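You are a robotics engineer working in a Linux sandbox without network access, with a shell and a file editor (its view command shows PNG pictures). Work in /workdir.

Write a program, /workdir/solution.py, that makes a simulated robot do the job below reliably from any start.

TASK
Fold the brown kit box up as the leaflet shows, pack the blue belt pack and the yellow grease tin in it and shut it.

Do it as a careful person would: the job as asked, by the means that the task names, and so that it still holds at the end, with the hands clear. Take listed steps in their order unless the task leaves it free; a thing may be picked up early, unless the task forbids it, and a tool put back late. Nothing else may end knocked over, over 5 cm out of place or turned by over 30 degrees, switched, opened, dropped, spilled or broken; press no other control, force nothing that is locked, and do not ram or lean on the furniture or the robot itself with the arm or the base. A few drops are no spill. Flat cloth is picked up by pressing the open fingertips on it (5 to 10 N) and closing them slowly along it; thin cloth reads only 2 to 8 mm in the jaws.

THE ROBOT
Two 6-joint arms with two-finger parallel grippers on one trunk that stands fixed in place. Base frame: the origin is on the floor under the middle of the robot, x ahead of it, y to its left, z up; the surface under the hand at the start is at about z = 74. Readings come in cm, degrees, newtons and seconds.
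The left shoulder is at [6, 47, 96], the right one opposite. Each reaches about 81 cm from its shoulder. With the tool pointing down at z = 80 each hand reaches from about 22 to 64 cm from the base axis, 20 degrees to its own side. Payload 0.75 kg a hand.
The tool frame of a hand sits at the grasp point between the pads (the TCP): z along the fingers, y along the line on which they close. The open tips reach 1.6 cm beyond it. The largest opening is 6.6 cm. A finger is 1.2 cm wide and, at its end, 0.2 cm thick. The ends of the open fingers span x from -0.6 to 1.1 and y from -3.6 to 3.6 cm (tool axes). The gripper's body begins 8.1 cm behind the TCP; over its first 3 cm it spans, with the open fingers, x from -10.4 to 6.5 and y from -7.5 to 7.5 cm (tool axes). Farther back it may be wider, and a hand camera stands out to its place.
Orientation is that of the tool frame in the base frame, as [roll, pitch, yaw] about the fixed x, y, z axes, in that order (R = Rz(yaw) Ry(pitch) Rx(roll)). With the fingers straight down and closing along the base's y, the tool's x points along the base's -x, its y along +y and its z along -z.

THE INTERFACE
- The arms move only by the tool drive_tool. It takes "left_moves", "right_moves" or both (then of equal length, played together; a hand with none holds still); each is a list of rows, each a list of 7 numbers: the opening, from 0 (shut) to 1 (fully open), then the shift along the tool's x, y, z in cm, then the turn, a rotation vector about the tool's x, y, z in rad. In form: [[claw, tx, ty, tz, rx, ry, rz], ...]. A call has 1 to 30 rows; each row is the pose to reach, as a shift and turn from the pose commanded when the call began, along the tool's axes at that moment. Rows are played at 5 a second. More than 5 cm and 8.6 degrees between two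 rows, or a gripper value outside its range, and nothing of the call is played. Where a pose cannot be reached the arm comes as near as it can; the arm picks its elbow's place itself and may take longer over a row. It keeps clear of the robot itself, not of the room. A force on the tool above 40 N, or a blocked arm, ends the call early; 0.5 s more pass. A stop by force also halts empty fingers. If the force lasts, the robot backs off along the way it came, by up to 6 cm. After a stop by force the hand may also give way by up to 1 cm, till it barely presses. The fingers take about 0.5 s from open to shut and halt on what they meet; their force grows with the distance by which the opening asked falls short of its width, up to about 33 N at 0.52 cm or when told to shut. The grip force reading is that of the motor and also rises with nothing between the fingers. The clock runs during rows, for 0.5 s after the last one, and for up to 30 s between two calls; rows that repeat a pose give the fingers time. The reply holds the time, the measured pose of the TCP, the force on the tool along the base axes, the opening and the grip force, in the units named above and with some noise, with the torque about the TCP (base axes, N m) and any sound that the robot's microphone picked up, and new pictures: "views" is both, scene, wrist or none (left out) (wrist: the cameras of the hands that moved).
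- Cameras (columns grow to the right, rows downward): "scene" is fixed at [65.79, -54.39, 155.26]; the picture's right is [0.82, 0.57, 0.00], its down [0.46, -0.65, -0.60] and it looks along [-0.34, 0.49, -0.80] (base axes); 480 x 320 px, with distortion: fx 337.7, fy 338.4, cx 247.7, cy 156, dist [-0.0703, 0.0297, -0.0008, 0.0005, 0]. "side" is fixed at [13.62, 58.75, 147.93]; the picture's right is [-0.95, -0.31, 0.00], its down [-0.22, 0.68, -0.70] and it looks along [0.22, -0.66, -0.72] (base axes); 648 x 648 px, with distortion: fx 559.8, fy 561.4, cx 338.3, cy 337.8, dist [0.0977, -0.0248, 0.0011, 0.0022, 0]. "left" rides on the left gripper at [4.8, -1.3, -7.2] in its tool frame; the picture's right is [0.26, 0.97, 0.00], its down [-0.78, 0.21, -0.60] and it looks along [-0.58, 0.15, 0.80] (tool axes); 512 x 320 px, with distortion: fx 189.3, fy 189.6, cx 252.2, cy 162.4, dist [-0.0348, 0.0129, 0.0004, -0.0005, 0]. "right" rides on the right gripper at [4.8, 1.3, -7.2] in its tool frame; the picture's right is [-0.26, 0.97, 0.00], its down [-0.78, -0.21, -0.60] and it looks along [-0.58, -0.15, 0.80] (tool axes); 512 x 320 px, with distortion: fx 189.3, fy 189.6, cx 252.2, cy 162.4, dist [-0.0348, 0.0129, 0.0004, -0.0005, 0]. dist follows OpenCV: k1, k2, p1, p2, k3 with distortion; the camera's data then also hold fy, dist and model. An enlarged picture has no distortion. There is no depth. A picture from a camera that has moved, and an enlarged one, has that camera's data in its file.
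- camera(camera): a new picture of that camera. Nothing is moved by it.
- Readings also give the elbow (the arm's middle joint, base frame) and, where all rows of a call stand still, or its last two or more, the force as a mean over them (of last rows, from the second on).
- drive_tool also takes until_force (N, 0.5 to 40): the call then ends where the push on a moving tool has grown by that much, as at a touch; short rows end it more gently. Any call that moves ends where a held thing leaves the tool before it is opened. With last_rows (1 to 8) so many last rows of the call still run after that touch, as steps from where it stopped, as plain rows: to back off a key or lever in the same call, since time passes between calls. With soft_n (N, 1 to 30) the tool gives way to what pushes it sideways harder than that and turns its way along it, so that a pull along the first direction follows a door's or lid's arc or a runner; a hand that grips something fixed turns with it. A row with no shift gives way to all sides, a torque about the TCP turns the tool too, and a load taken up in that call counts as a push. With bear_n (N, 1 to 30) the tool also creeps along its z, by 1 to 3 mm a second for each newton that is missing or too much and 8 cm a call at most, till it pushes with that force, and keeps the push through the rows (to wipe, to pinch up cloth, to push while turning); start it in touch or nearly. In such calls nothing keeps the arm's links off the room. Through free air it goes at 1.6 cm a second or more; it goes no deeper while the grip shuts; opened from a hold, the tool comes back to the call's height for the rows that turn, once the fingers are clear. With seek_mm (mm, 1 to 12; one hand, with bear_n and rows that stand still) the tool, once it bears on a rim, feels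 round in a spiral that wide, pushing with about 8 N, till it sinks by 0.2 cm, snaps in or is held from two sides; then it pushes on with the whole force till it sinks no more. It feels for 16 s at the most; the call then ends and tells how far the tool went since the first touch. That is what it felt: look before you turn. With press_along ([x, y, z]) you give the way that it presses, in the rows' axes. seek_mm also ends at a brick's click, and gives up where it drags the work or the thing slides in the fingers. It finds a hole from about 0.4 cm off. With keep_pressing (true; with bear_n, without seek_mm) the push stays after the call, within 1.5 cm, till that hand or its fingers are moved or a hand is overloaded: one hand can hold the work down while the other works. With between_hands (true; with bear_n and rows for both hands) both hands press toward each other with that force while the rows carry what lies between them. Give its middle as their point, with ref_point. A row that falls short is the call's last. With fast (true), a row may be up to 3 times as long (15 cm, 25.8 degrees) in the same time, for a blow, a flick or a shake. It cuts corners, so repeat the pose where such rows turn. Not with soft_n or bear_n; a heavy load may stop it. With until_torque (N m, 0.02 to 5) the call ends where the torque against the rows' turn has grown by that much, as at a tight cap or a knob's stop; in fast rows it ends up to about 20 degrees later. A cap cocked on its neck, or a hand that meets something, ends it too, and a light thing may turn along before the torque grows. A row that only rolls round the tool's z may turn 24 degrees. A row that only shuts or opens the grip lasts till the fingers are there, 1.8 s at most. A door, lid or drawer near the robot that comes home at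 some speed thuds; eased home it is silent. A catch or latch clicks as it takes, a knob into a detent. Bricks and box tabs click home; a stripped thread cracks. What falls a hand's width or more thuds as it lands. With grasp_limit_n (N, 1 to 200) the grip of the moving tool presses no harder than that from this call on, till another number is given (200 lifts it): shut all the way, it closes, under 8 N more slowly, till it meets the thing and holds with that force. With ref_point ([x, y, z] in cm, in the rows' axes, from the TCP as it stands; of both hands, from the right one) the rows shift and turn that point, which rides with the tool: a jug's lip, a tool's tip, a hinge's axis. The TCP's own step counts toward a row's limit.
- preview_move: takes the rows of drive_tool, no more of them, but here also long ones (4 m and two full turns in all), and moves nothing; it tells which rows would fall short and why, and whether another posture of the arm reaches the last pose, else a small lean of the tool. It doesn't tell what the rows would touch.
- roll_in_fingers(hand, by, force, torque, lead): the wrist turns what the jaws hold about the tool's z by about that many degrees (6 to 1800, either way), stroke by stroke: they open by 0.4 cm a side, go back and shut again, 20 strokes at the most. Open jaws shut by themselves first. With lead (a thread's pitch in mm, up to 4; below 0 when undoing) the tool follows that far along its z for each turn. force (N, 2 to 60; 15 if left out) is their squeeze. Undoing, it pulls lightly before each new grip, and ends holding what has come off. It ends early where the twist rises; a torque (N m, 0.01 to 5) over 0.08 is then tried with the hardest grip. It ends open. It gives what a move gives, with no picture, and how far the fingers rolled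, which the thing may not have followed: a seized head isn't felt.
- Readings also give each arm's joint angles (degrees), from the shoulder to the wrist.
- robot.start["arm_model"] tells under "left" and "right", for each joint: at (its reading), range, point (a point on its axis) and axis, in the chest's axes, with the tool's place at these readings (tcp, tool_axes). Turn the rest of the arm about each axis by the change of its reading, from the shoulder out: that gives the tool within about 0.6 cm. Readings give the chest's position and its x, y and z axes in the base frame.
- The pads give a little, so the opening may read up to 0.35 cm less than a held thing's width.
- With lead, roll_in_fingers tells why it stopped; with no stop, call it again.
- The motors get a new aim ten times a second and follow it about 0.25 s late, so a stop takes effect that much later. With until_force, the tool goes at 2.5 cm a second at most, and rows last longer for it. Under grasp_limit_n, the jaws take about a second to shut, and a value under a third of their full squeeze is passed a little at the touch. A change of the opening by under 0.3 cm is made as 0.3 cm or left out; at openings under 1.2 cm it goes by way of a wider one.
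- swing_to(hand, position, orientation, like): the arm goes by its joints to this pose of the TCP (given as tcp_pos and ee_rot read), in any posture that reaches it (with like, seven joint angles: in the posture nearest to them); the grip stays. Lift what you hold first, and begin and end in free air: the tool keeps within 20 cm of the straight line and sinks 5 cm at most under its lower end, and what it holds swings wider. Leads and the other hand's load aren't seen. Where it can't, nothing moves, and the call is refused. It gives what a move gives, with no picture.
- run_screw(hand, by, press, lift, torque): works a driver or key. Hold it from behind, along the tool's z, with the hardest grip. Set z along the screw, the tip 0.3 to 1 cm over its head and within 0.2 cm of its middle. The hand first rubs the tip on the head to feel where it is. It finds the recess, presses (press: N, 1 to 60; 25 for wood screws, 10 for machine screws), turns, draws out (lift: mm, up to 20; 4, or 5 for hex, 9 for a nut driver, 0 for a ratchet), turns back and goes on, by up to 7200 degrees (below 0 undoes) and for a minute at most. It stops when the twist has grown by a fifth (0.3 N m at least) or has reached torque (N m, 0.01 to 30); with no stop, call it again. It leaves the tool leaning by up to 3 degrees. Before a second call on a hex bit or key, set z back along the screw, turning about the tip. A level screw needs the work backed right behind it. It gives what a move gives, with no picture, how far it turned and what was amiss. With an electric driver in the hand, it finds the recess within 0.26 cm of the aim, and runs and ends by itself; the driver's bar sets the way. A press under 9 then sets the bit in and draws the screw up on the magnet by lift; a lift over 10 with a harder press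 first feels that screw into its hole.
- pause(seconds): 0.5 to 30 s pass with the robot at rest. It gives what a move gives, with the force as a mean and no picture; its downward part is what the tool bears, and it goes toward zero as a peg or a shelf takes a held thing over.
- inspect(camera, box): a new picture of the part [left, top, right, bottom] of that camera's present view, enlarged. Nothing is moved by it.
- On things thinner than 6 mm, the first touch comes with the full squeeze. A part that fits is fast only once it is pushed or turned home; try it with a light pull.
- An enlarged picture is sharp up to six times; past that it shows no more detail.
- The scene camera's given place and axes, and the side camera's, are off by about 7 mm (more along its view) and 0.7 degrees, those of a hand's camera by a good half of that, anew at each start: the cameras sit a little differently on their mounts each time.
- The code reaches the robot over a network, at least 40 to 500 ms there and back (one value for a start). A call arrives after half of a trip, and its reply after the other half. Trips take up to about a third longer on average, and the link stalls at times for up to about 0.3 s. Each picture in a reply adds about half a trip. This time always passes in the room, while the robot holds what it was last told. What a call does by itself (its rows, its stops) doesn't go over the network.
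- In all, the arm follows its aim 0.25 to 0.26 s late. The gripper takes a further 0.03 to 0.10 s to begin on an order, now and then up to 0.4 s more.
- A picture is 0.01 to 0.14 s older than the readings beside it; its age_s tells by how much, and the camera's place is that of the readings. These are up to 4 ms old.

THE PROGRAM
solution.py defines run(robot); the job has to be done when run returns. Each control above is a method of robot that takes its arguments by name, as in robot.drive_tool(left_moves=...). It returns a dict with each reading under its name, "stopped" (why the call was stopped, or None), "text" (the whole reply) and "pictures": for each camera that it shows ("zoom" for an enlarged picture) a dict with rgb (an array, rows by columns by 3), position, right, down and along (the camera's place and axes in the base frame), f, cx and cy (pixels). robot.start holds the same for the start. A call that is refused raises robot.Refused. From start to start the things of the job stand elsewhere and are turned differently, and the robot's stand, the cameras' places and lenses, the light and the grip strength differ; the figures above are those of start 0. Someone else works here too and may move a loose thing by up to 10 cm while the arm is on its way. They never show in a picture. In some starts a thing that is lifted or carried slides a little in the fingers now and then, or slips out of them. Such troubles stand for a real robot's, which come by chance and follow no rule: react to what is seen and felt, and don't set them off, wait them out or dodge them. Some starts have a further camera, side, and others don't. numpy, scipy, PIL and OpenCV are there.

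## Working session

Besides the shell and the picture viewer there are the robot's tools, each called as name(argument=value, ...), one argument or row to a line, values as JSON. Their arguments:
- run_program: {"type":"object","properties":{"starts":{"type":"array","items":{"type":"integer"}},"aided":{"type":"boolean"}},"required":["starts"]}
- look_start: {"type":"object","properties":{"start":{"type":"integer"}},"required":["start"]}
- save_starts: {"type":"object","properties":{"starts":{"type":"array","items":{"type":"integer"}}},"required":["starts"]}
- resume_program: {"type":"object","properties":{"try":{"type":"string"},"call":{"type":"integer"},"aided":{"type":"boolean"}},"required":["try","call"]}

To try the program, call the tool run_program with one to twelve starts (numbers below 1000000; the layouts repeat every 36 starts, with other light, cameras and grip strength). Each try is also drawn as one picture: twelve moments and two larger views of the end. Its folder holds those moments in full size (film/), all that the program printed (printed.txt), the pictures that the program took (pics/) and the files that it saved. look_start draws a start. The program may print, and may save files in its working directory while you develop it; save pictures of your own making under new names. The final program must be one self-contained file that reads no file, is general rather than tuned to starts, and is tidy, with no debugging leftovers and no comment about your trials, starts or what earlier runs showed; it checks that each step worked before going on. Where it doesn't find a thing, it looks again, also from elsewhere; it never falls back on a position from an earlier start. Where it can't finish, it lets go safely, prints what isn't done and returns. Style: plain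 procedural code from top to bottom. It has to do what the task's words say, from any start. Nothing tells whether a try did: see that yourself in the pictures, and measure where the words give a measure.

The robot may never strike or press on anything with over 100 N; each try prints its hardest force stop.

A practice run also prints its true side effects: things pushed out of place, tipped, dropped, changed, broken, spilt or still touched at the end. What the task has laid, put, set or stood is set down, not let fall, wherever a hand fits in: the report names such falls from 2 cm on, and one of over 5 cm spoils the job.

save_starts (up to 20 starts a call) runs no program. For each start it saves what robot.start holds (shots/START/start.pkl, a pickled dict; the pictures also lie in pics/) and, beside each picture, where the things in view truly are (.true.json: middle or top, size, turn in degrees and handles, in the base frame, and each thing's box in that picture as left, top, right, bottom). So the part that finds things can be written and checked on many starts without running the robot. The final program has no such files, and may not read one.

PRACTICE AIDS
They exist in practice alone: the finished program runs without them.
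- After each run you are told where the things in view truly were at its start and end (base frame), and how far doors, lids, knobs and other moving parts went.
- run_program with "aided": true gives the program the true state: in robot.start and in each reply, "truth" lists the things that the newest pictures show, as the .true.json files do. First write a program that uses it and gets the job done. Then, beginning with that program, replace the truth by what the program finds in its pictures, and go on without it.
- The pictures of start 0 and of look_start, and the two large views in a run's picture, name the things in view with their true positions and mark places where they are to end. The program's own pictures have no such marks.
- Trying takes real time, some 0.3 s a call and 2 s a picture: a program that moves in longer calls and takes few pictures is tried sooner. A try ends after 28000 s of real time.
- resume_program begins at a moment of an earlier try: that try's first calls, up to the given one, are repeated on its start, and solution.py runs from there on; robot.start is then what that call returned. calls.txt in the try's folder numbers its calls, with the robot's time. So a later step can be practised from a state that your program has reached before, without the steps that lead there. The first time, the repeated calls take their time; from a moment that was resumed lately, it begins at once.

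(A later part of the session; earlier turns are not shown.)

```bash
cd /workdir; cat src/g_plan.py src/k_lid.py src/l_run.py
```

```text
# ---------------------------------------------------------------- finding room for both hands

HOLD_FORCE = 18
HOLDING = attitudes((0, 15, 30, 43), 8)
FLOOR_PLACES = grid((-6, -3, 0, 3, 6), (-5.5, -2, 2, 5.5))
LID_PLACES = grid((-6, -3, 0, 3, 6), (16.5, 19.5, 22.5, 25))
FRONT_PLACES = grid((-6, 0, 6), (-10.3,))


def stop(tip, R, grip, side=0, push=(0, 0, 0), bends=None):
    """A place for a fingertip, with the tool's axes and a force to exert, all in the box frame.
    The stops that tell how the card is bent at that moment are the ones checked for room."""
    return SimpleNamespace(tip=vec(*tip), R=R, grip=grip, side=side, push=vec(*push), bends=bends)


def in_world(s, pose=None):
    R, t = box_axes(pose)
    tcp = s.tip - s.R @ (TIP + vec(0, s.side * s.grip * OPENING / 2, 0))
    return t + R @ tcp, R @ s.R, s.grip, R @ s.push


def tip_drop(R):
    """How far a fingertip's lowest corner lies under its middle."""
    return 0.62 * abs(R[2, 0]) + 0.1 * abs(R[2, 1]) + 0.04


def bundle(ways, cards):
    """Ways (cost, stops) as arrays, with what it costs each hand to pass the card at each checked stop."""
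    keys = [[s for s in stops if s.bends is not None] for _, stops in ways]
    tip, R, grip, side, push = (np.array([[getattr(s, field) for s in stops] for stops in keys])
                                for field in ("tip", "R", "grip", "side", "push"))
    tcp = tip - R @ TIP - R[..., 1] * (side * grip * OPENING / 2)[..., None]
    costs = {}
    for hand in HANDS:
        centres = hand_balls(hand, tcp, R, grip)
        gaps = [card_gap(centres[:, k], *trees) for k, trees in enumerate(cards)]
        costs[hand] = vec(*(cost for cost, _ in ways)) + tightness(np.min(gaps, 0), 2)
    return SimpleNamespace(stops=[stops for _, stops in ways], costs=costs, tip=tip, tcp=tcp, R=R, grip=grip, push=push)


def holds_on(places, force=HOLD_FORCE):
    """Ways in which shut fingers may press on the card; staying where a hand presses already is the cheapest."""
    ways = [(0.5 * np.arccos(-R[2, 2]), [stop((x, y, CARD + tip_drop(R)), R, 0, 0, -force * UP, {})])
            for x, y in places for R in HOLDING]
    held = [now.arm[hand].hold for hand in HANDS if now.arm[hand].hold]
    return ways + [(-0.5, [s]) for s in held if length(places - s.tip[:2]).min() < 1]


def make_job(name, ways, holds, state):
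    """A piece of work for one hand while the other holds the card, with the creases as in state.
    Each help by that other hand comes with the checked stops of the work during which it is given."""
    bends = [s.bends for s in ways[0][1] if s.bends is not None]
    points = [card_points({**state, **bent}) for bent in bends]
    cards = [(raised(all_of_it), raised(card_points({**state, **bent}, bent))) for all_of_it, bent in zip(points, bends)]
    around = [(raised(np.vstack(points)),)] * sum(s.bends is not None for s in holds[0][1])
    work = bundle(ways, cards)
    for plan in now.failed:  # a way that has been tried in vain, and those much like it, are less welcome
        if plan.job.name == name:
            work.costs[plan.hand] += 0.5 * np.exp(-4 * np.abs(work.R - work.R[plan.index]).max((1, 2, 3)))
    return SimpleNamespace(name=name, work=work, helps=[(bundle(holds, around), slice(None))], card=np.vstack(points)[::3])


def table_gap(points):
    return points @ now.edge.axes[:, 0] - now.edge.distance


def postures(hand, ways, pose, index=slice(None)):
    R, t = box_axes(pose)
    return inverse(hand, ways.tcp[index] @ R.T + t, R @ ways.R[index])


def rate(hand, ways, pose, things, limit=np.inf):
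    """The ways that a hand can take with the box at a pose, cheapest first: index, cost and the balls swept."""
    R, t = box_axes(pose)
    index = np.flatnonzero(ways.costs[hand] < limit)
    q = postures(hand, ways, pose, index)
    cost = ways.costs[hand][index] + joint_cost(q).max(1)
    keep = (cost < limit) & (np.abs(np.diff(q, axis=1)).max((1, 2), initial=0) < 1.5)
    index, q, cost = index[keep], q[keep], cost[keep]
    swept, tips = balls(hand, q, ways.grip[index]), ways.tip[index] @ R.T + t
    cost += tightness(room_gap(swept, things).min(1), 2)
    cost += np.where(tips[..., 2] < TABLE + 1, tightness(table_gap(tips) + 1, 3), 0).max(1)
    k = np.argmax(length(ways.push[0]))  # the robot keeps clear of itself where its arms are told to be
    told = balls(hand, q[:, k] + joint_torques(hand, q[:, k], ways.push[index, k] @ R.T) / STIFFNESS, ways.grip[index, k])
    cost += tightness((plate_gap(told) - RADII).min(-1) - 0.3, 0.5)
    order = np.argsort(cost)[:np.sum(cost < limit)]
    return index[order], cost[order], np.concatenate([swept, told[:, None]], 1)[order]


def card_room(points, pose):
    """The cost of having card at these points of the box frame, for the leaflet and the plate."""
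    R, t = box_axes(pose)
    points = points @ R.T + t
    under_plate = np.hypot(np.maximum(points[:, 0] - PLATE[0], 0), np.maximum(PLATE[1] - 2.5 - points[:, 2], 0))
    return 0.5 * tightness(min(leaflet_gap(points).min() + 0.5, under_plate.min() - 1), 2.5)


def choose(job, pose, things, limit=np.inf):
    """The best hand and way for a job, and the best ways for the other hand to help."""
    best = SimpleNamespace(job=job, cost=limit, hand=None)
    base = card_room(job.card, pose)
    for hand in HANDS if base < limit else ():
        works = rate(hand, job.work, pose, things, best.cost - base)
        if len(works[0]) == 0:
            continue
        rated = [rate(OTHER[hand], ways, pose, things, best.cost - base - works[1][0]) for ways, _ in job.helps]
        for i, cost, swept in list(zip(*works))[:12]:
            total, helps = base + cost, []
            for (ways, during), (index, costs, held) in zip(job.helps, rated):
                twist = np.cross(job.work.tip[i] - ways.tip[index[:400], :1], job.work.push[i])[:, during, 2]
                costs = costs[:400] + np.abs(twist).max(1, initial=0) / 50
                near = np.flatnonzero(total + costs < best.cost)
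                if len(near) == 0:
                    break
                costs = costs[near] + tightness(arm_gap(held[near], swept[during]).min(1) - 1.5, 3)
                total, helps = total + costs.min(), helps + [ways.stops[index[near[costs.argmin()]]]]
            if total < best.cost and len(helps) == len(rated):
                best = SimpleNamespace(job=job, cost=total, hand=hand, index=i, stops=job.work.stops[i], swept=swept,
                                       helps=helps)
    return best


def approach(hand, s, above=1.5):
    p, R, grip, _ = in_world(s)
    q = inverse(hand, p + UP * above, R)
    if np.isnan(q).any():
        raise Trouble("the %s hand can't reach" % hand)
    travel(hand, q, grip)


def follow(hand, stops, pace=0.8, **options):
    play({hand: line(hand, [in_world(s) for s in stops], pace)}, **options)


def bearing(hand, push=(0, 0, 0)):
    """Rows for the holding hand to bear down, and to push sideways as well."""
    arm = now.arm[hand]
    return line(hand, [(*forward(hand, arm.q), arm.grip, way(*(arm.hold.push + push)))])


def touch_down(hand, s):
    """Set the fingers lightly on a place; tell whether they came to rest at its height."""
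    approach(hand, s)
    follow(hand, [stop(s.tip, s.R, 0, 0, -2 * UP)], 0.6)
    now.arm[hand].hold = s
    return abs(tip_at(hand)[2] - s.tip[2]) < 0.55


def take_hold(plan):
    """Have the other hand hold the card for a plan; tell whether it does so where it should."""
    holder, s = OTHER[plan.hand], plan.helps[0][0]
    if now.arm[holder].hold is s and length(tip_at(holder) - s.tip) < 1:
        follow(holder, [s], rest=0)
        return True
    let_go(holder)
    retire(plan.hand)
    landed = touch_down(holder, s)
    if landed:
        play({holder: bearing(holder)})
    else:
        retire(holder)
    before = world(*s.tip)
    look_at_box()
    return landed and now.arm[holder].hold is s and length(world(*s.tip) - before) < 1

# ---------------------------------------------------------------- shutting the lid

LID_REACH = 19.75  # from the back wall's foot to the flap's fold, when flat
SWING = ((14, 0), (22, 2), (30, 5), (42, 7), (54, 8), (66, 9), (78, 10), (90, 11),
         (90, 24), (90, 36), (90, 48), (90, 58))  # the back wall's and the lid's creases on the way


def under_lid(R, back, lid, depth, force=1.0, checked=False):
    """Shut fingers behind the lid, some way down from the flap's fold. While the lid is flatter than
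    the fingers lean, it is their side that carries the fold."""
    A, t = placements({**now.angles, "back": back, "lid": lid})["lid"]
    if back + lid < 63:
        tip = A @ vec(0, 27.36, 0) + t + 0.3 * BACK + depth * turn(vec(np.radians(21), 0, 0)) @ R[:, 2]
    else:
        tip = A @ vec(0, 27.36 - depth, -0.25) + t
    return stop(tip, R, 0, 0, force * spoke(BACK, back + lid + 90), {"back": back, "lid": lid} if checked else None)


def lid_stops(skew, side):
    """The lid is lifted by the flap's fold till it stays up a little; then the fingers get under it and swing it."""
    R, under = along_edge(BACK, skew, side, 20), along_edge(BACK, skew, side, 48)
    root = vec(0, 7.65, tip_drop(R))
    stops = [stop(root + BACK * (LID_REACH + 1.8) + 0.3 * UP, R, 1, side, bends={"flap": 90}),
             stop(root + BACK * (LID_REACH + 0.8), R, 1, side, -2.5 * UP),
             stop(root + BACK * LID_REACH, R, 1, side, -5 * BACK - 2 * UP)]
    stops += [stop(root + LID_REACH * spoke(BACK, a), R, 1, side, bends={"back": a}) for a in (35, 70)]
    stops += [stop((0, 31, 2), under, 0, bends={"back": 20})]
    stops += [under_lid(under, back, lid, np.interp(back, (22, 90), (4.2, 3.6)), min(lid, 1), lid in (8, 24, 58))
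              for back, lid in SWING]
    return stops + [under_lid(under, 90, lid, 3.6, 2, lid == 78) for lid in (66, 70, 74, 78, 90)]


def guide_stops(skew, side, lean):
    """The other hand holds the box by its front wall, then steers the flap in behind that wall."""
    R = along_edge(-BACK, skew, side, lean)
    path = [(-7.6, 5.9, 0), (-9, 7, 0), (-9, 8.8, 0), (-5.6, 8.8, 3), (-6, 7.9, 3), (-6.2, 7.2, 3), (-6.4, 6.6, 3),
            (-6.5, 6.3, 3), (-9, 7, 0)]
    return ([stop((0, -7.4, 5.6 + tip_drop(R)), R, 0, 0, (0, 6, -HOLD_FORCE), {})]
            + [stop((0, y, z), R, 0, 0, (0, push, 0), {} if y == -5.6 else None) for y, z, push in path])


def lid_job(name, state):
    ways = [(abs(skew) / 40, lid_stops(skew, side)) for skew, side in product(SKEWS[:5], (1, -1))]
    holds = [(abs(skew) / 60 + (lean > 30) * 0.2, guide_stops(skew, side, lean))
             for skew, side, lean in product(SKEWS[:7], (1, -1), (30, 40))]
    job = make_job(name, ways, holds, state)
    job.helps[0][0].costs = dict.fromkeys(HANDS, vec(*(cost for cost, _ in holds)))  # these fingers are meant to touch
    return job


def lift_lid(hand, stops):
    """Lift the flat lid by friction on the flap's fold till the back wall's crease gives, and let it down again."""
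    def at(angle, press, lift=0):
        return stop(root + LID_REACH * spoke(BACK, angle), R, 1, side,
                    lift * spoke(BACK, angle + 90) - press * spoke(BACK, angle))

    R, side = stops[0].R, stops[0].side
    approach(hand, stops[0], 1.2)
    follow(hand, stops[:3], 0.5)
    root = tip_at(hand, side) - LID_REACH * BACK
    for angles in ((0,), (1, 2, 3, 5), (8, 12, 16), (20, 25, 30), (36, 42, 48), (54, 60, 66, 70)):
        follow(hand, [at(a, np.interp(a, (8, 30, 60), (8, 4, 1.5)), min(a / 2, 1.3) - (a == 0)) for a in angles], rest=0)
    clear = root + (LID_REACH + 1) * spoke(BACK, 17)
    follow(hand, [at(a, 2) for a in np.linspace(66, 20, 9)] + [stop(clear + d, R, 1, side) for d in (0, vec(0, 1, 7))])
    now.angles["back"] = 20
    look_at_box("back")


def shut_lid(plan):
    """Swing the lid over, steer its flap in and press it down, and see whether it stays shut."""
    hand, guide = plan.hand, OTHER[plan.hand]
    if now.angles["back"] < 13:
        lift_lid(hand, plan.stops)
    if now.angles["back"] < 13 or not now.arm[guide].hold:
        return
    passed = sum(back + lid < now.angles["back"] + now.angles["lid"] - 22 for back, lid in SWING[:-3])
    swing, closing = plan.stops[6 + passed:18], plan.stops[18:]
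    entry = stop(swing[0].tip + 7 * BACK, swing[0].R, 0)
    approach(hand, entry, 0.5)
    follow(hand, [entry] + swing, 1.0)
    now.arm[guide].hold = None
    follow(guide, plan.helps[0][1:5], 0.5)
    for lowering, steering in zip(closing, plan.helps[0][5:9]):
        play({hand: line(hand, [in_world(lowering)], 0.5), guide: line(guide, [in_world(steering)], 0.5)})
    follow(guide, plan.helps[0][9:])
    follow(hand, closing[-1:], 0.5)
    push_home(hand, closing[-1], 6)
    down = tip_at(hand)[2] - closing[-1].tip[2] < 0.7
    follow(hand, [stop(closing[-1].tip + 3 * UP, closing[-1].R, 0)], 0.3)
    flap = now.angles["flap"]
    now.angles.update(back=90, lid=90, flap=90)
    retire(guide)
    look_at_box("lid")
    now.shut = down and now.angles["lid"] > 84 and now.angles["back"] > 82
    now.angles["flap"] = 90 if now.shut else flap

# ---------------------------------------------------------------- the whole job

# For each kind of crease: how the work is planned, how it is done, and the angle that it leaves.
WORK = {"side": (panel_job, raise_panel, 88), "ear": (ear_job, turn_ear, 90), "top": (lift_job, lift_front, 42),
        "front": (roll_job, lock_front, 90), "wing": (panel_job, raise_panel, 90),
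        "flap": (panel_job, raise_panel, 75), "lid": (lid_job, shut_lid, 90)}
LEAST = {"side": 85, "ear": 62, "top": 24, "wing": 84, "flap": 62}  # the least angles at which creases have to rest


def jobs_for(names, later=()):
    """Jobs for some creases as the card is now, and for later ones as it will be by then."""
    jobs = [WORK[kind(name)][0](name, now.angles) for name in names]
    state = {**now.angles, **{name: WORK[kind(name)][2] for name in names}}
    for name in later:
        jobs.append(WORK[kind(name)][0](name, state))
        state[name] = WORK[kind(name)][2]
    return jobs


def make_room(jobs):
    """Slide the box to where the next jobs are easier; loose things that bar every such place are set aside."""
    loose = [thing.name for thing in now.things if thing.name not in now.packed]
    for aside in [[]] + [[name] for name in loose] + [loose]:
        best = best_pose(jobs, [thing for thing in now.things if thing.name in loose and thing.name not in aside])
        if best.pose is not None:
            break
    else:
        return
    swept = best.plan.swept.reshape(-1, 3)
    needed = [card_points() @ R.T + t for R, t in map(box_axes, np.linspace(now.box, best.pose, 4))]
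    needed = np.vstack(needed + [swept[swept[:, 2] < TABLE + 5]])
    if all(set_aside(thing, needed) for thing in now.things if thing.name in aside):
        slide_box(best.pose)


def next_plan(names, later=()):
    """A plan for the easiest of some creases; the box is moved first if none of them is easy where it is."""
    for limit in (EASY, 1.5 * EASY, 3 * EASY, np.inf):
        jobs = jobs_for(names)
        plan = min((choose(job, now.box, now.things, limit) for job in jobs), key=lambda plan: plan.cost)
        if plan.hand:
            return plan
        if np.isfinite(limit):
            make_room(jobs_for(names, later))
    raise Trouble("there is no room to work on the %s" % kind(names[0]))


def still_open(names):
    """Which of some creases still want work; the front wall has to be lifted before it can be locked."""
    if names == ["front"]:
        return [] if now.locked else ["top"] if now.angles["front"] < LEAST["top"] else names
    if names == ["lid"]:
        return [] if now.shut else names
    return [name for name in names if now.angles[name] < LEAST[kind(name)]]


def fold(names, later=()):
    """Fold some creases, the easiest first, each till it is seen or felt to be done."""
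    name, troubled, now.failed = names[0], False, []
    for _ in range(len(names) + 8):
        try:
            if troubled:
                look_at_box(name)
            troubled, left = False, still_open(names)
            if not left:
                return
            plan = next_plan(left, [crease for crease in later if crease not in left])
            name = plan.job.name
            now.failed.append(plan)
            if take_hold(plan):
                WORK[kind(name)][1](plan)
        except Trouble as trouble:
            print("Trying again, since", trouble)
            troubled = True
    if troubled or still_open(names):
        raise Trouble("the %s won't fold" % kind(name))


def pack_things():
    next_plan(["lid"])
    for hand in HANDS:
        let_go(hand)
    for thing in now.things:
        pack(thing)


def run(robot):
    now.robot, now.reading = robot, robot.start
    now.arm = {hand: SimpleNamespace(offset=np.zeros(6), hold=None) for hand in HANDS}
    now.angles = dict.fromkeys(PANELS, 0.0)
    now.box, now.leaflet, now.things, now.packed = np.zeros(3), None, [], []
    now.locked, now.clicks, now.shut, now.failed = [], 0, False, []
    for hand in HANDS:
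        note_camera(hand, robot.start["pictures"][hand])
        take_over(hand)
    steps = [("finding the blank and the things", survey),
             ("raising the sides", fold, SIDES, EARS + ["top", "front"]),
             ("turning the ears in", fold, EARS, ["top", "front"]),
             ("raising and locking the front wall", fold, ["front"], ["front"]),
             ("raising the lid's wings and flap", fold, WINGS + ["flap"], ["lid"]),
             ("packing", pack_things),
             ("shutting the lid", fold, ["lid"])]
    try:
        while steps:
            steps[0][1](*steps[0][2:])
            steps.pop(0)
        print("The box is folded, packed and shut.")
    except (Trouble, robot.Refused) as trouble:
        print("Stopped, since %s. Not done: %s." % (trouble, ", ".join(step[0] for step in steps)))
    for hand in HANDS:
        try:
            retire(hand)
        except (Trouble, robot.Refused) as trouble:
            print("The %s hand stays where it is, since %s." % (hand, trouble))
```

```bash
cd /workdir; cat src/i_fold.py src/j_pack.py
```

```text
# ---------------------------------------------------------------- raising walls, wings and the flap

PRISE_FORCE, PRESS_FORCE = 12, 30
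SKEWS = (0, 12, -12, 24, -24, 36, -36, 46, -46)
# For each kind of panel: how far it is bent, with what force at the most, and the angle at which it then rests.
FOLDS = {"side": (170, 22, 90), "wing": (172, 15, 92), "flap": (132, 9, 72), "top": (120, 0, 0)}


def along_edge(out, skew, side, lean):
    """Axes for a hand whose fingers close across an edge, with the finger on one side outermost:
    tilted along the edge by skew, and outward by lean."""
    skew, lean = np.radians([skew, lean])
    down = -np.sin(lean) * out - np.cos(lean) * UP
    return frame(np.cos(skew) * down + np.sin(skew) * vec(-out[1], out[0], 0),
                 side * (np.cos(lean) * out - np.sin(lean) * UP))


def spoke(out, angle):
    return out * np.cos(np.radians(angle)) + UP * np.sin(np.radians(angle))


def hinge(name):
    """The foot of a crease's middle, the way out from it, and how far out the edge lies that it is lifted by."""
    panel = PANELS["inner" if name == "top" else name]
    return panel.pivot * (1, 1, 0), panel.out, ((panel.outline - panel.pivot[:2]) @ panel.out[:2]).max()


def prise_stops(name, shift, R, side):
    """The outer finger comes down on the table and slides against a flat panel's edge."""
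    root, out, width = hinge(name)
    root = root + shift * PANELS[name].axis + UP * tip_drop(R)
    return [stop(root + out * (width + 0.8) + 0.3 * UP, R, 1, side, bends={}),
            stop(root + out * (width + 0.8), R, 1, side, -2.5 * UP),
            stop(root + out * width, R, 1, side, -6 * out - 2 * UP),
            stop(root + width * spoke(out, 20), R, 1, side, -PRISE_FORCE * out, {name: 20}),
            stop(root + width * spoke(out, 60), R, 1, side, bends={name: 60})]


def crease_stops(name, shift, R, side):
    """The outer finger gets under a lifted panel and turns it well past upright, since card springs back."""
    def at(radius, angle, rise, push=(0, 0, 0), bends=None):
        return stop(root + radius * spoke(out, angle) + UP * rise, R, 1, side, push, bends)

    (root, out, width), most = hinge(name), FOLDS[kind(name)][0]
    root = root + shift * PANELS[name].axis + UP * tip_drop(R)
    stops = [at(width + 0.9, 0, 0.35, bends={name: 20})]
    stops += [at(width, a, -1.4, -3 * out, {name: a} if a == 90 else None) for a in range(20, 91, 14)]
    stops += [at(width - np.interp(a, (105, 135), (1.6, 0.8)), a, 0.6 * np.sin(np.radians(a - 90)), a / 30 * spoke(out, a + 90),
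                 {name: a} if a == most else None) for a in np.linspace(90, most, 6)[1:]]
    return stops + [at(width, most - 25, 0.6), at(width, min(115, most - 25), 2.2, bends={name: 90})]


def panel_job(name, state):
    out = PANELS[name].out
    shifts = -out[0] * vec(1, 3) if name in WINGS else (0, -3, 3)
    ways = [(abs(skew) / 90 + abs(shift) / 15 + (lean > 7) * 0.15 + (second != 10) * 0.2,
             prise_stops(name, shift, along_edge(out, skew, side, lean), side)
             + crease_stops(name, shift, along_edge(out, skew, side, second), side))
            for shift, skew, side, (lean, second) in product(shifts, SKEWS, (1, -1), ((7, 10), (7, 0), (14, 10), (14, 22)))]
    places = LID_PLACES if "lid" in chain(name) else FLOOR_PLACES
    return make_job(name, ways, holds_on(places), state)


def prise_once(hand, name, stops, top):
    """Press a fingertip against a panel's edge and lift it by friction; tell how high it got."""
    (_, out, width), R, side, holder = hinge(name), stops[0].R, stops[0].side, OTHER[hand]

    def at(angle, facing, lift):
        press = PRISE_FORCE * np.interp(facing, (45, 75), (1, 0.3))
        return stop(root + width * spoke(out, angle), R, 1, side,
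                    lift * spoke(out, facing + 90) - press * spoke(out, 0.9 * facing))

    play({hand: line(hand, [in_world(s) for s in stops[:2]], 0.5)}, rest=0)
    play({hand: line(hand, [in_world(stops[2])], 0.5), holder: bearing(holder, 3 * out)})
    start, held = tip_at(hand, side) - width * out, tip_at(holder)
    root, angle = start, 0
    arc = [at(0, 0, -1)] + [at(a, a, a / 4) for a in (4, 8, 12)]
    for _ in range(9):
        counter = 0.75 * PRISE_FORCE * out * np.cos(np.radians(angle))
        play({hand: line(hand, [in_world(s) for s in arc], 0.6), holder: bearing(holder, counter)}, rest=0)
        here, root = tip_at(hand, side), start + out * np.clip((tip_at(holder) - held) @ out, -2, 0)
        along, high = (here - root) @ out, here[2] - root[2]
        if np.hypot(along, high) < width - 1:
            break
        angle = np.degrees(np.arctan2(high, along))
        if angle > top - 4:
            break
        arc = [at(min(angle + ahead, top), angle + 0.7 * ahead, 3.5) for ahead in (5, 10, 15)]
    clear = stops[0].tip + 0.2 * out + UP * (high + 0.3)
    back = [in_world(stop(p, R, 1, side)) for p in (here + 0.3 * (clear - here), clear)]
    play({hand: line(hand, back), holder: bearing(holder)}, rest=0)
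    return angle


def prise(plan, top):
    """Bring the hand to a panel's edge, and lift that if it lies flat; tell whether there is room under it."""
    lifted = sum(now.angles[name] for name in chain("inner" if plan.job.name == "top" else plan.job.name)) > 14
    approach(plan.hand, plan.stops[5 * lifted], 1.2)
    return lifted or any(prise_once(plan.hand, plan.job.name, plan.stops, top) > 0.65 * top for _ in range(3))


def push_home(hand, s, most, near=0.3):
    """Push harder, up to some force, till the finger has got near a stop; tell whether it has."""
    arm = now.arm[hand]
    for _ in range(8):
        short = s.tip - tip_at(hand, s.side)
        if length(short) < near or length(arm.push) > most:
            break
        play({hand: [step(arm.q, arm.grip, arm.push + 4 * way(*short) / max(1, length(short)))]}, rest=1)
    return length(s.tip - tip_at(hand, s.side)) < near


def raise_panel(plan):
    """Lift a panel, crease it, and see how it stands."""
    hand, name = plan.hand, plan.job.name
    _, force, resting = FOLDS[kind(name)]
    if prise(plan, 56):
        follow(hand, plan.stops[5:-2], 0.7)
        push_home(hand, plan.stops[-3], force)
        follow(hand, plan.stops[-2:], rest=0)
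        now.angles.update({name: resting, **ears_of(name, -38)})
    look_at_box(name)


# ---------------------------------------------------------------- turning the ears in

def ear_stops(name, first, side):
    """Take an ear between the pads and turn it round its crease. As card springs back, the hand then comes down
    astride the ear and the side wall, and squeezes the one against the other."""
    def radial(angle):
        return vec(-s * np.sin(np.radians(angle)), end * np.cos(np.radians(angle)), 0)

    def pinch(angle, width, rise=0, push=0, bends=None):
        heading = np.clip(angle, 10, 105)
        across = radial(heading + 90)
        tip = root + 3.9 * radial(angle) + 0.6 * radial(heading) + UP * rise
        return stop(tip, frame(-UP, -side * across), width / OPENING, 0, push * across, bends)

    def astride(angle, rise=0, push=0, bends=None):
        tip = root + 3.8 * radial(angle) - 0.9 * radial(angle + 90) + (0.3 * s, 0, rise)
        width = np.interp(angle, (100, 120, 135), (11, 9.7, 9.4)) - s * tip[0]
        return stop(tip, square, width / OPENING, -side, push * radial(angle + 90), bends)

    _, s, end = name
    root, square = vec(9.15 * s, 7.32 * end, 2.9), frame(-UP, vec(side * s, 0, 0))
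    stops = [pinch(first, 5.5, 3.5, bends={}), pinch(first, 5.5, bends={name: first}), pinch(max(first, 10), 0)]
    stops += [pinch(max(a, first), 0, 0, 1.5, {name: a} if a in (50, 115) else None) for a in (25, 50, 75, 100, 115)]
    stops += [pinch(90, 0), pinch(68, 0), pinch(68, 2), pinch(68, 2, 3.5, bends={name: 68}),
              astride(40, 3.5), astride(40)]
    stops += [astride(a, 0, (a - 60) / 20) for a in (70, 90, 105, 120, 135, 150)]
    squeeze = stop(root + (-0.7 * s, -3.5 * end, 0), square, 0, bends={name: 160, ("side", s): 90})
    return stops + [squeeze, astride(135), astride(110), astride(80), astride(80, 3.5, bends={name: 90})]


def ear_job(name, state):
    return make_job(name, [(0, ear_stops(name, state[name], side)) for side in (1, -1)], holds_on(FLOOR_PLACES), state)


def turn_ear(plan):
    """Turn an ear in; unless the pads feel it both at first and at last, see where it is."""
    hand, name, stops = plan.hand, plan.job.name, plan.stops
    approach(hand, stops[0], 0.1)
    follow(hand, stops[:3], rest=3)
    felt = jaws(hand) > 0.08
    if felt:
        follow(hand, stops[3:20], rest=0)
        follow(hand, stops[20:21], rest=6, squeeze=8)
        felt = 0.6 < jaws(hand) < 2.8
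        follow(hand, stops[21:], rest=0)
    else:
        follow(hand, stops[1::-1], rest=0)
    now.angles[name] = 90 if felt else 50
    look_at_box(None if felt else name)


# ---------------------------------------------------------------- the front wall and its roll

def lift_stops(R):
    """Pinch the upright inner wall, and carry it round the front wall's crease and part of the way back."""
    def at(angle, width, push=0, rise=0, bend=None):
        tip = vec(0, -7.66, 3.9 + rise + tip_drop(R)) + 5.3 * spoke(-BACK, angle)
        return stop(tip, R, width / OPENING, 0, push * spoke(-BACK, angle + 90), bend and rolled(angle, bend))

    return ([at(0, 0, bend=90)] + [at(a, 0, 3) for a in (15, 30, 45, 60, 75)]
            + [at(90, 0, 4, bend=5), at(72, 0), at(55, 0), at(55, 2), at(55, 2, rise=3.5, bend=40)])


def lift_job(name, state):
    ways = [(abs(skew) / 90 + (lean > 7) * 0.15,
             prise_stops(name, 0, along_edge(-BACK, skew, side, lean), side)
             + crease_stops(name, 0, along_edge(-BACK, skew, side, 5), side)[:-2]
             + lift_stops(along_edge(-BACK, skew, side, 0)))
            for skew, side, lean in product(SKEWS, (1, -1), (7, 14))]
    return make_job(name, ways, holds_on(FLOOR_PLACES), {**state, "front": 0})


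def lift_front(plan):
    """Raise the front wall by its inner wall, so that it stays up enough for fingers to get under it."""
    hand, lifting = plan.hand, plan.stops[-11:]
    if prise(plan, 72):
        follow(hand, plan.stops[5:-11] + lifting[:1], 0.7, rest=3)
        now.angles.update(rolled(0, 60))
        if jaws(hand) > 0.08:
            follow(hand, lifting[1:], 0.7, rest=0)
            now.angles.update(rolled(40, 42))
        else:
            follow(hand, [stop(lifting[0].tip + UP * rise, lifting[0].R, 0.3) for rise in (0, 4)], rest=0)
    look_at_box("front")


def roll_stops(state, x, skew, side):
    """Roll the inner wall over the ears with one fingertip, and hold the double wall loosely between the pads."""
    def at(y, z, width, lean=0, push=(0, 0), bends=None):
        R = along_edge(-BACK, skew, side, lean)
        return stop((x, y, z + tip_drop(R)), R, width / OPENING, -side, (0, *push), bends)

    def on_wall(front, bend, radius=3.4, width=6, lean=24, off=0, checked=False):
        normal = spoke(-BACK, front + bend + 90)
        tip = vec(0, -7.66, 0) + 5.9 * spoke(-BACK, front) + radius * spoke(-BACK, front + bend) - (0.35 + off) * normal
        return at(*tip[1:], width, lean, np.clip(bend / 30, 0, 3) * normal[1:] * (off == 0),
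                  rolled(front, bend) if checked else None)

    front, bend = (state["front"], state["top"] + state["inner"]) if state["front"] > 10 else (40, 40)
    stops = [on_wall(front, bend, off=1.8, checked=True)]
    stops += [on_wall(*angles) for angles in np.linspace((front, bend), (82, max(bend, 60)), 4)]
    stops += [on_wall(82, max(bend, 80)), on_wall(82, max(bend, 100), 3.6, checked=True), on_wall(85, 120, 3.9, 5.8, 12),
              on_wall(88, 138, 4.1, 4.4, 4), on_wall(90, 152, 4.2, 3.2, 0)]
    return stops + [at(-5.2, 0.8, 3, push=(0, -2)), at(-6.3, 0.7, 1.6, push=(-1, -2)),
                    at(-6.95, 0.7, 0.75, push=(0, -1), bends=rolled(90, 180)),
                    at(-6.3, 0.8, 2.2), at(-6.3, 7, 2.2, bends=rolled(90, 180))]


def roll_job(name, state):
    """While one hand holds the rolled wall, the other presses on its top, best with the fingertips across it."""
    ways = [(abs(skew) / 60 + abs(x) / 20, roll_stops(state, x, skew, side))
            for x, skew, side in product((0, 4, -4), SKEWS[:5], (1, -1))]
    job = make_job(name, ways, holds_on(FLOOR_PLACES), state)
    presses = [(0.3 * np.arccos(-R[2, 2]) + R[1, 2] ** 2 + 0.5 * (1 - abs(R[1, 0])),
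                [stop((x, -6.95, 5.7 + tip_drop(R)), R, 0, 0, -PRESS_FORCE * UP, {})])
               for x in (-7, -4, 4, 7) for R in HOLDING]
    shut = {**state, **rolled(90, 180)}
    job.helps.append((bundle(presses, [(raised(card_points(shut)), raised(card_points(shut, ["front", *SIDES])))]), [2, 3]))
    return job


def press_tabs(plan):
    """Press on the rolled wall's top with the other hand, and try the jaws at several widths till the tabs
    find their slots. The press stays on till the first hand has left."""
    hand, presser, press = plan.hand, OTHER[plan.hand], plan.helps[1][0]
    let_go(presser)
    approach(presser, press)
    follow(presser, [stop(press.tip, press.R, 0, 0, -4 * UP)], 0.5)
    if tip_at(presser)[2] > press.tip[2] - 0.6:
        follow(presser, [press], rest=2)
        for width in (1.1, 0.6, 1.1, 0.45, 1.1, 0.7, 1.2, 0, 1.1, 0.55, 1.2):
            play({hand: [step(now.arm[hand].q, width / OPENING)]}, rest=3)
            if now.clicks >= 2:
                break
    follow(hand, plan.stops[13:], rest=0)
    follow(presser, [stop(press.tip + UP * rise, press.R, 0) for rise in (0, 2.5)], rest=0)


def lock_front(plan):
    """Push the front wall upright and roll the inner wall in; it is locked when both tabs click home."""
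    hand, stops = plan.hand, plan.stops
    now.clicks = 0
    approach(hand, stops[0], 0.1)
    follow(hand, stops[:7], 0.7)
    for k in (7, 8, 9, 10):
        follow(hand, stops[k:k + 1], 0.7)
        push_home(hand, stops[k], 14, 0.8)
        if tip_at(hand, stops[k].side)[2] > stops[k].tip[2] + 2.2:
            follow(hand, stops[k - 1::-1], rest=0)
            now.angles.update(rolled(50, max(55, now.angles["top"] + now.angles["inner"])))
            break
    else:
        follow(hand, stops[11:13], 0.7, rest=3)
        now.angles.update(rolled(90, 180))
        press_tabs(plan)
        now.angles.update(rolled(50, 110))
    if now.clicks >= 2:
        now.locked = [name for name in PANELS if kind(name) in ("front", "top", "inner", "side")]
        now.locked += [("ear", s, -1) for s in (1, -1)]
        now.angles.update(dict.fromkeys(now.locked, 90))
    look_at_box(None if now.locked else "front")

# ---------------------------------------------------------------- carrying the loose things

GRIP_SKEWS = (0, 14, -14, 28, -28, 42, -42)
RELEASE = 5.9  # how far the jaws open to let a thing go


def pose_in_box(pose):
    return vec(*in_box(vec(*pose[:2], TABLE))[:2], pose[2] - now.box[2])


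def grasps(thing, poses, floor, width):
    """For each hand and skew, the cheapest way down to a thing that lies in one of some poses of the box frame."""
    def stops(x, y, heading, skew):
        R = along_edge(rot_z(heading)[:, 1], skew, 1, 0)
        tip = vec(x, y, floor + tip_drop(R)) + 0.9 * R[:, 2] * (1, 1, 0)
        return [stop(tip + UP * height, R, width / OPENING, bends={}) for height in (8.5 - floor, 0.3)]

    headings = np.radians(np.arange(0, 360, 180 if thing.size[0] > OPENING else 20))
    options = list(product(poses, headings, GRIP_SKEWS))
    ways = bundle([(abs(skew) / 80, stops(x, y, yaw + heading, skew)) for (x, y, yaw), heading, skew in options],
                  [(raised(card_points()),)] * 2)
    others = [other for other in now.things if other is not thing]
    return {(hand, options[i][2]): SimpleNamespace(cost=cost, stops=ways.stops[i], pose=options[i][0])
            for hand in HANDS for i, cost in list(zip(*rate(hand, ways, now.box, others)[:2]))[::-1]}


def plan_carry(thing, targets, floor):
    """The hand, the way to take a thing and the way to set it down level in one of some poses; or None."""
    picks, puts = grasps(thing, [pose_in_box(thing.pose)], 0, OPENING), grasps(thing, targets, floor, RELEASE)
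    best = min(picks.keys() & puts.keys(), key=lambda key: (picks[key].cost + puts[key].cost, key), default=None)
    return best and (best[0], picks[best], puts[best])


def carry(thing, targets, floor):
    """Take a thing and set it down in one of some poses; tell whether it stayed in the fingers till then."""
    def holding():
        return abs(jaws(hand) - (thing.size[1] - 0.2)) < 0.6

    def gripping(s, push=0):
        return stop(s.tip, s.R, 0, 0, -push * UP)

    hand, pick, put = plan_carry(thing, targets, floor)
    retire(OTHER[hand])
    approach(hand, pick.stops[0], 0)
    follow(hand, pick.stops, rest=2)
    if tip_at(hand)[2] - pick.stops[1].tip[2] < 0.9:
        follow(hand, [gripping(pick.stops[1])], rest=4)
    held = holding()
    if held:
        others, now.things = now.things, [other for other in now.things if other is not thing]
        try:
            follow(hand, [gripping(pick.stops[0])], 1.2, carrying=True)
            play({hand: route(hand, inverse(hand, *in_world(gripping(put.stops[0]))[:2]), 0)}, carrying=True)
            follow(hand, [gripping(put.stops[1], 2)], rest=2, carrying=True)
            held = holding()
        except Trouble:
            held = False
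        now.things = others
    p, R = forward(hand, now.arm[hand].q)
    height = put.stops[0].tip[2] - tip_at(hand)[2]
    play({hand: line(hand, [(p, R, RELEASE / OPENING)])}, rest=3)
    play({hand: line(hand, [(p + UP * max(height, 0), R, RELEASE / OPENING)])}, rest=0)
    if held:
        thing.pose = vec(*world(*put.pose[:2], 0)[:2], put.pose[2] + now.box[2])
    return held


def free_places(thing, keep_clear):
    """Poses in the box frame, nearest to the robot's middle, where a thing can lie away from some points."""
    spots = grid(range(24, 60, 3), range(-42, 43, 3), (TABLE,))
    R, t = box_axes()
    taken = np.vstack([keep_clear, card_points() @ R.T + t])
    free = cKDTree(taken[:, :2]).query(spots[:, :2])[0] > thing.size[0] / 2 + 4
    free &= (table_gap(spots) > 6) & (leaflet_gap(spots) > 9)
    free &= ((spots @ now.edge.axes >= now.edge.low) & (spots @ now.edge.axes <= now.edge.high))[:, :2].all(1)
    for other in now.things:
        free &= thing_gap(other, spots) > (8 if other is not thing else 1)
    spots = sorted(spots[free], key=lambda spot: length(spot - (38, 0, TABLE)) + 0.5 * length(spot[:2] - thing.pose[:2]))
    return [pose_in_box(vec(x, y, yaw)) for x, y, _ in spots[:10] for yaw in np.radians((0, 45, 90, 135))]


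def set_aside(thing, keep_clear):
    """Put a thing on a free place of the table; tell whether that worked."""
    for _ in range(3):
        look_at_thing(thing)
        places = free_places(thing, keep_clear)
        if not (places and plan_carry(thing, places, 0)):
            return False
        if carry(thing, places, 0):
            return True
    return False


def lies_inside(thing):
    x, y, yaw = pose_in_box(thing.pose)
    half = np.abs(rot_z(yaw)) @ thing.size / 2 if thing.size[0] > OPENING else thing.size / 2
    return abs(x) + half[0] < 10 and abs(y) + half[1] < 8.4


def pack(thing):
    """Put a thing on the box's floor, in the half that is free, and see that it lies there."""
    for _ in range(7):
        look_at_thing(thing)
        if lies_inside(thing):
            now.packed.append(thing.name)
            return
        taken = [np.sign(pose_in_box(other.pose)[0]) for other in now.things if other.name in now.packed]
        targets = [vec(3.6 * s, 0.4, np.pi / 2) for s in (1, -1) if s not in taken]
        if plan_carry(thing, targets, CARD):
            carry(thing, targets, CARD)
        elif not set_aside(thing, np.zeros((0, 3))):
            break
    raise Trouble("the %s can't be put in the box" % thing.name)
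```

```bash
cd /workdir; cat dev/x2.py dev/strict.py; cat dev/y5.py | head -40; cat tx.sh sn.sh rs.py lg.sh mk.sh; ls dev runs | tr '\n' ' '
```

```text
import traceback
sh=lambda n:n if isinstance(n,str) or n is None else n[0][0]+''.join('+-'[k<0] for k in n[1:])
def things_true(): upd(); return [(TR[n]['centre'],TR[n]['yaw'],TR[n].get('tilt')) for n in ('blue belt pack','yellow grease tin') if n in TR]
def both():
    upd(); o=[]
    for n,k in SH.items():
        t,m=TR.get(n,{}).get('now',0),now.angles[KEY[n]]
        if (abs(t-LASTA.get(k,(0,0))[0])>2.5 or abs(m-LASTA.get(k,(0,0))[1])>4): o.append('%s=%.0f/%.0f'%(k,t,m)); LASTA[k]=(t,m)
    return ' '.join(o)
LASTA={}
def boxerr():
    b=tbox()
    if not b: return ''
    e=deg(now.box)-vec(*b[0],b[1]); e[2]=(e[2]+180)%360-180
    return '(%.0f,%.0f,%.0f) e(%.1f,%.1f,%.1f)'%(*deg(now.box),*e)
STRICT=[False]; FAILS=[]
class Enough(Exception): pass
def _act(r,plan):
    n=plan.job.name; ok=n not in still_open(['front'] if n=='top' else [n])
    log('DONE' if ok else 'FAILED',sh(n),both(),boxerr())
    if not ok:
        snap(); FAILS.append(n)
        if STRICT[0] or len(FAILS)>4: raise Enough()
for _n in ('raise_panel','turn_ear','lift_front','lock_front','shut_lid'): hook(_n,after=_act)
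WORK={k:(a,globals()[b.__name__],c) for k,(a,b,c) in WORK.items()}
def _hold(plan):
    s=plan.stops[0]; log('PLAN',sh(plan.job.name),plan.hand[0],'%.1f'%plan.cost,v1(s.tip[:2]),v1(s.R[:2,2]),s.side,'hold',v1(plan.helps[0][0].tip[:2]),v1(plan.helps[0][0].R[:2,2]))
hook('take_hold',before=_hold,after=lambda r,p: r or log('HOLD FAILED'))
v1=lambda v:'('+','.join(('%.1f'%x).replace('.0','').replace('-0,','0,') for x in v)+')'
LF=[None,None]
hook('fit_outline',after=lambda r,*a: LF.__setitem__(0,r))
hook('guess_shape',after=lambda r,sht,n,e: LF.__setitem__(1,[*r[0].values(),r[1]]))
def _rb(r,shot,names,m):
    if not r: log('  read_box failed',shot.n,shot.hand,sh(names),'share %.2f'%LF[0].share,LF[0].count,names and np.array(LF[1]))
hook('read_box',after=_rb)
hook('slide_box',before=lambda g: log('SLIDE to',v1(deg(g))))
hook('drag',after=lambda r,h,g: log('  drag',boxerr()))
hook('prise_once',after=lambda r,*a: log('  prise %.0f'%r))
hook('lift_lid',after=lambda r,*a: log('  lift',angs(),'|',mine()))
hook('carry',after=lambda r,t,*a: log('CARRY',t.name,r,deg(t.pose),things_true()))
hook('look_at_thing',after=lambda r,t: log('  seen',t.name,deg(t.pose),deg(pose_in_box(t.pose))))
hook('survey',after=lambda r: log('leaflet',now.leaflet.foot,'edge',now.edge.axes[:,0],'%.1f'%now.edge.distance,[deg(t.pose) for t in now.things]))
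_print=print
def print(*a,**k):
    if 'file' in k: return _print(*a,**k)
    _print(*a); log('PRINT',*a)
    if a[0].startswith('Trying'):
        FAILS.append(0)
        if STRICT[0] or len(FAILS)>4: raise Enough()
_run=run
def run(robot):
    try: _run(robot)
    except Enough: pass
    except Exception: log(traceback.format_exc()); raise
    finally: log('END',angs(),things_true()); dump()
import copy,base64
def _ck(*a):
    st={k:v for k,v in vars(now).items() if k not in ('robot','reading','failed')}
    pickle.dump(st,open('ck_%d_%.0f.pkl'%(CALLS[0],now.reading['time']),'wb'))
CALLS=[0]
hook('look_at_box',after=_ck); hook('survey',after=_ck); hook('look_at_thing',after=_ck)
def snap(tag=''):
    for c in ('scene','side'):
        cam=now.robot.start['pictures'].get(c) if 'pictures' in now.robot.start else None
        cam=cam or SNAPCAM.get(c)
        if not cam: continue
        eye,axes=given_pose(cam); u=project(cam,(world(0,SNAPY[0],5)-eye)@axes); r=cam['f']*19/length(world(0,0,0)-eye)
        H,W=(320,480) if c=='scene' else (648,648)
        b=[int(max(0,u[0]-r)),int(max(0,u[1]-r)),int(min(W,u[0]+r)),int(min(H,u[1]+r))]
        cv2.imwrite('snap_%04.0f%s_%s.png'%(now.reading['time'],tag,c),now.robot.inspect(camera=c,box=b)['pictures']['zoom']['rgb'][...,::-1])
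SNAPCAM={}; SNAPY=[4]
_play=play
def play(*a,**k):
    try: return _play(*a,**k)
    except Trouble: snap(); raise
VERBOSE=set(); INOP=[None]
_follow=follow
def some(keys): return ' '.join(w for w in angs().split() if w.split('=')[0] in keys.split())
def heard(): return re.findall('heard:.*',now.reading['text'])
def follow(hand,stops,pace=0.8,**o):
    if INOP[0] is None: return _follow(hand,stops,pace,**o)
    for i,s in enumerate(stops):
        _follow(hand,[s],pace,**{**o,'rest':o.get('rest',1) if i==len(stops)-1 else 0})
        log('    ',hand[0],s.tip,'off',tip_at(hand,s.side)-s.tip,'w %.1f'%jaws(hand),some(INOP[0]),*heard())
def verbose(fn,keys,cond=lambda p:True):
    def b(p,*a):
        if cond(p): upd(now.robot.camera(camera='scene')); INOP[0]=keys
    hook(fn,before=b,after=lambda *a: INOP.__setitem__(0,None))
    global WORK; WORK={k:(a,globals()[b.__name__],c) for k,(a,b,c) in WORK.items()}
def restore(robot,blob,n):
    CALLS[0]=n
    for c in ('scene','side'):
        try: SNAPCAM[c]=robot.camera(camera=c)['pictures'][c]; CALLS[0]+=1
        except robot.Refused: pass
    vars(now).update(pickle.loads(base64.b64decode(blob))); now.robot=Spy(robot); now.reading=robot.start; now.failed=[]; now.shut=False
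class Spy:
    def __init__(s,r): s.r=r; s.Refused=r.Refused; s.start=r.start
    def __getattr__(s,n):
        def f(*a,**k):
            r=getattr(s.r,n)(*a,**k); CALLS[0]+=1
            if n not in('camera','inspect'):
                with open('texts.txt','a') as o: _print('%.1f'%r['time'],n,{h:len(k.get(h+'_moves',[])) for h in HANDS},' | '.join(l for l in r['text'].split('\n') if not re.match(r'(time|left_|right_|chest|truth|left joints|right joints)',l)),(upd(r),angs0())[1],*[(r[h+'_joint angles'],r[h+'_force']) for h in HANDS],file=o)
            return r
        return f
_run2=run
def run(robot): _run2(Spy(robot))

def angs0(): return ' '.join(f"{s}={TR[n]['now']:.0f}" for n,s in SH.items() if n in TR and abs(TR[n]['now'])>0.9)
STRICT[0]=True
def exp():
    verbose('turn_ear','LS RS LF RF LB RB')
    fold(EARS,['top','front'])
#!/bin/bash
# tx.sh run t0 t1 [keys]: per-call angles and forces
python3 - "$@" <<'P'
import sys,re
run,a,b=sys.argv[1],float(sys.argv[2]),float(sys.argv[3]); keys=(sys.argv[4] if len(sys.argv)>4 else 'BW LID FL LW RW').split()
for l in open(f'/workdir/runs/{run}/texts.txt'):
    t=float(l.split()[0])
    if a<=t<=b and 'swing_to' not in l:
        n=re.search(r"'left': (\d+), 'right': (\d+)",l).groups(); F=re.findall(r'\], \[([^\]]*)\]\)',l)
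        st=re.findall(r'stopped in row \d+ \(\w+ hand\)|heard: \w+ \w+|out of reach',l)
        print('%.0f'%t,'/'.join(n),*[w for w in l.split() if w.split('=')[0] in keys and '=' in w],'|',*['(%s)'%','.join('%.0f'%float(x) for x in f.split(',')) for f in F],*st)
P
#!/bin/bash
# sn.sh run:time ... : montage of the snapshots
python3 - "$@" <<'P'
import sys,cv2,glob,numpy as np
cols=[]
for a in sys.argv[1:]:
    r,t=a.split(':'); ims=[cv2.imread(f) for f in sorted(glob.glob('/workdir/runs/%s/snap_%04d*_s*.png'%(r,int(t))))]
    ims=[cv2.resize(i,(420,420)) for i in ims]; ims+=[0*ims[0]]*(2-len(ims)); cols.append(np.vstack(ims[:2]))
cv2.imwrite('/workdir/v/a.png',np.hstack(cols))
P
#!/usr/bin/env python3
# rs.py run time extra.py : builds solution.py that restores the checkpoint and calls exp()
import sys,glob,base64,pickle,subprocess,re
run,t=sys.argv[1],float(sys.argv[2])
T=lambda f:float(re.findall(r'([\d.]+)\.pkl',f)[0])
f=min(glob.glob(f'runs/{run}/ck_*.pkl'),key=lambda f:abs(T(f)-t))
L=[l.split() for l in open(f'runs/{run}/calls.txt') if l[:1].isdigit()]
m=re.findall(r'ck_(\d+)_',f)
n=int(m[0]) if m else max(int(l[0]) for l in L if float(l[1])<T(f)+.5)
st=pickle.load(open(f,'rb'))
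for a in st['arm'].values(): a.camera.cam={**a.camera.cam,'rgb':a.camera.cam['rgb'][...,:0]}; a.camera.cam.pop('truth',None)
open('v/resume.py','w').write('''
def run(robot):
    restore(robot,%r,%d)
    try: exp()
    except Enough: pass
    except Exception: log(traceback.format_exc())
    finally: log('END',angs(),things_true()); dump()
'''%(base64.b64encode(pickle.dumps(st)),n))
subprocess.run(['./mk.sh','dev/x2.py','v/resume.py']+sys.argv[3:])
print('call',n,[l for l in L if int(l[0])==n],f)
#!/bin/bash
# lg.sh [grep -v pattern] [width]: logs of the last run
cd /workdir; n=$(ls runs | tail -1 | cut -c1-3); for d in runs/${n}_*; do echo "== $d"; grep -v "${1:-^$}" $d/log.txt | cut -c1-${2:-200}; done
#!/bin/bash
cd /workdir; cat src/[a-y]_*.py dev/devlib.py "$@" > solution.py; python3 -m py_compile solution.py
dev: collect1.py devlib.py e1.py e10.py e11.py e12.py e13.py e14.py e15.py e16.py e17.py e18.py e19.py e2.py e20.py e21.py e22.py e23.py e24.py e25.py e26.py e27.py e3.py e4.py e5.py e6.py e7.py e8.py e9.py geo.py kin.py lib0.py lib1.py lidlib.py mont.py off.py ortho.py pl.py sheet.py strict.py summ.py t1.py t10.py t11.py t12.py t13.py t14.py t15.py t16.py t17.py t18.py t19.py t2.py t20.py t21.py t22.py t23.py t24.py t25.py t3.py t4.py t5.py t6.py t7.py t8.py t9.py util.py vis.py x1.py x2.py y1.py y2.py y3.py y4.py y5.py  runs: 003_start2 004_start3 005_start4 006_start23 007_start8 008_start23 009_start25 010_start25 011_start25 012_start25 013_start25 014_start25 015_start25 016_start25 017_start25 018_start25 019_start25 020_start25 021_start25 022_start25 023_start25 024_start25 025_start25 026_start25 027_start25 028_start25 029_start25 030_start25 031_start25 032_start25 033_start25 034_start25 035_start25 036_start25 037_start25 038_start25 039_start25 040_start25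 041_start25 042_start25 043_start25 044_start14 044_start18 044_start2 044_start28 044_start3 044_start9 045_start18 045_start2 045_start25 045_start33 046_start25 046_start3 047_start25 047_start3 048_start25 048_start3 048_start32 049_start32 050_start32 051_start32 052_start3 053_start3 054_start3 055_start25 055_start3 055_start32 056_start3 057_start3 058_start25 058_start3 058_start32 058_start9 059_start25 060_start3 061_start3 062_start3 063_start3 064_start25 064_start3 064_start32 064_start9 065_start32 066_start32 067_start32 068_start25 068_start3 068_start32 068_start9 
```

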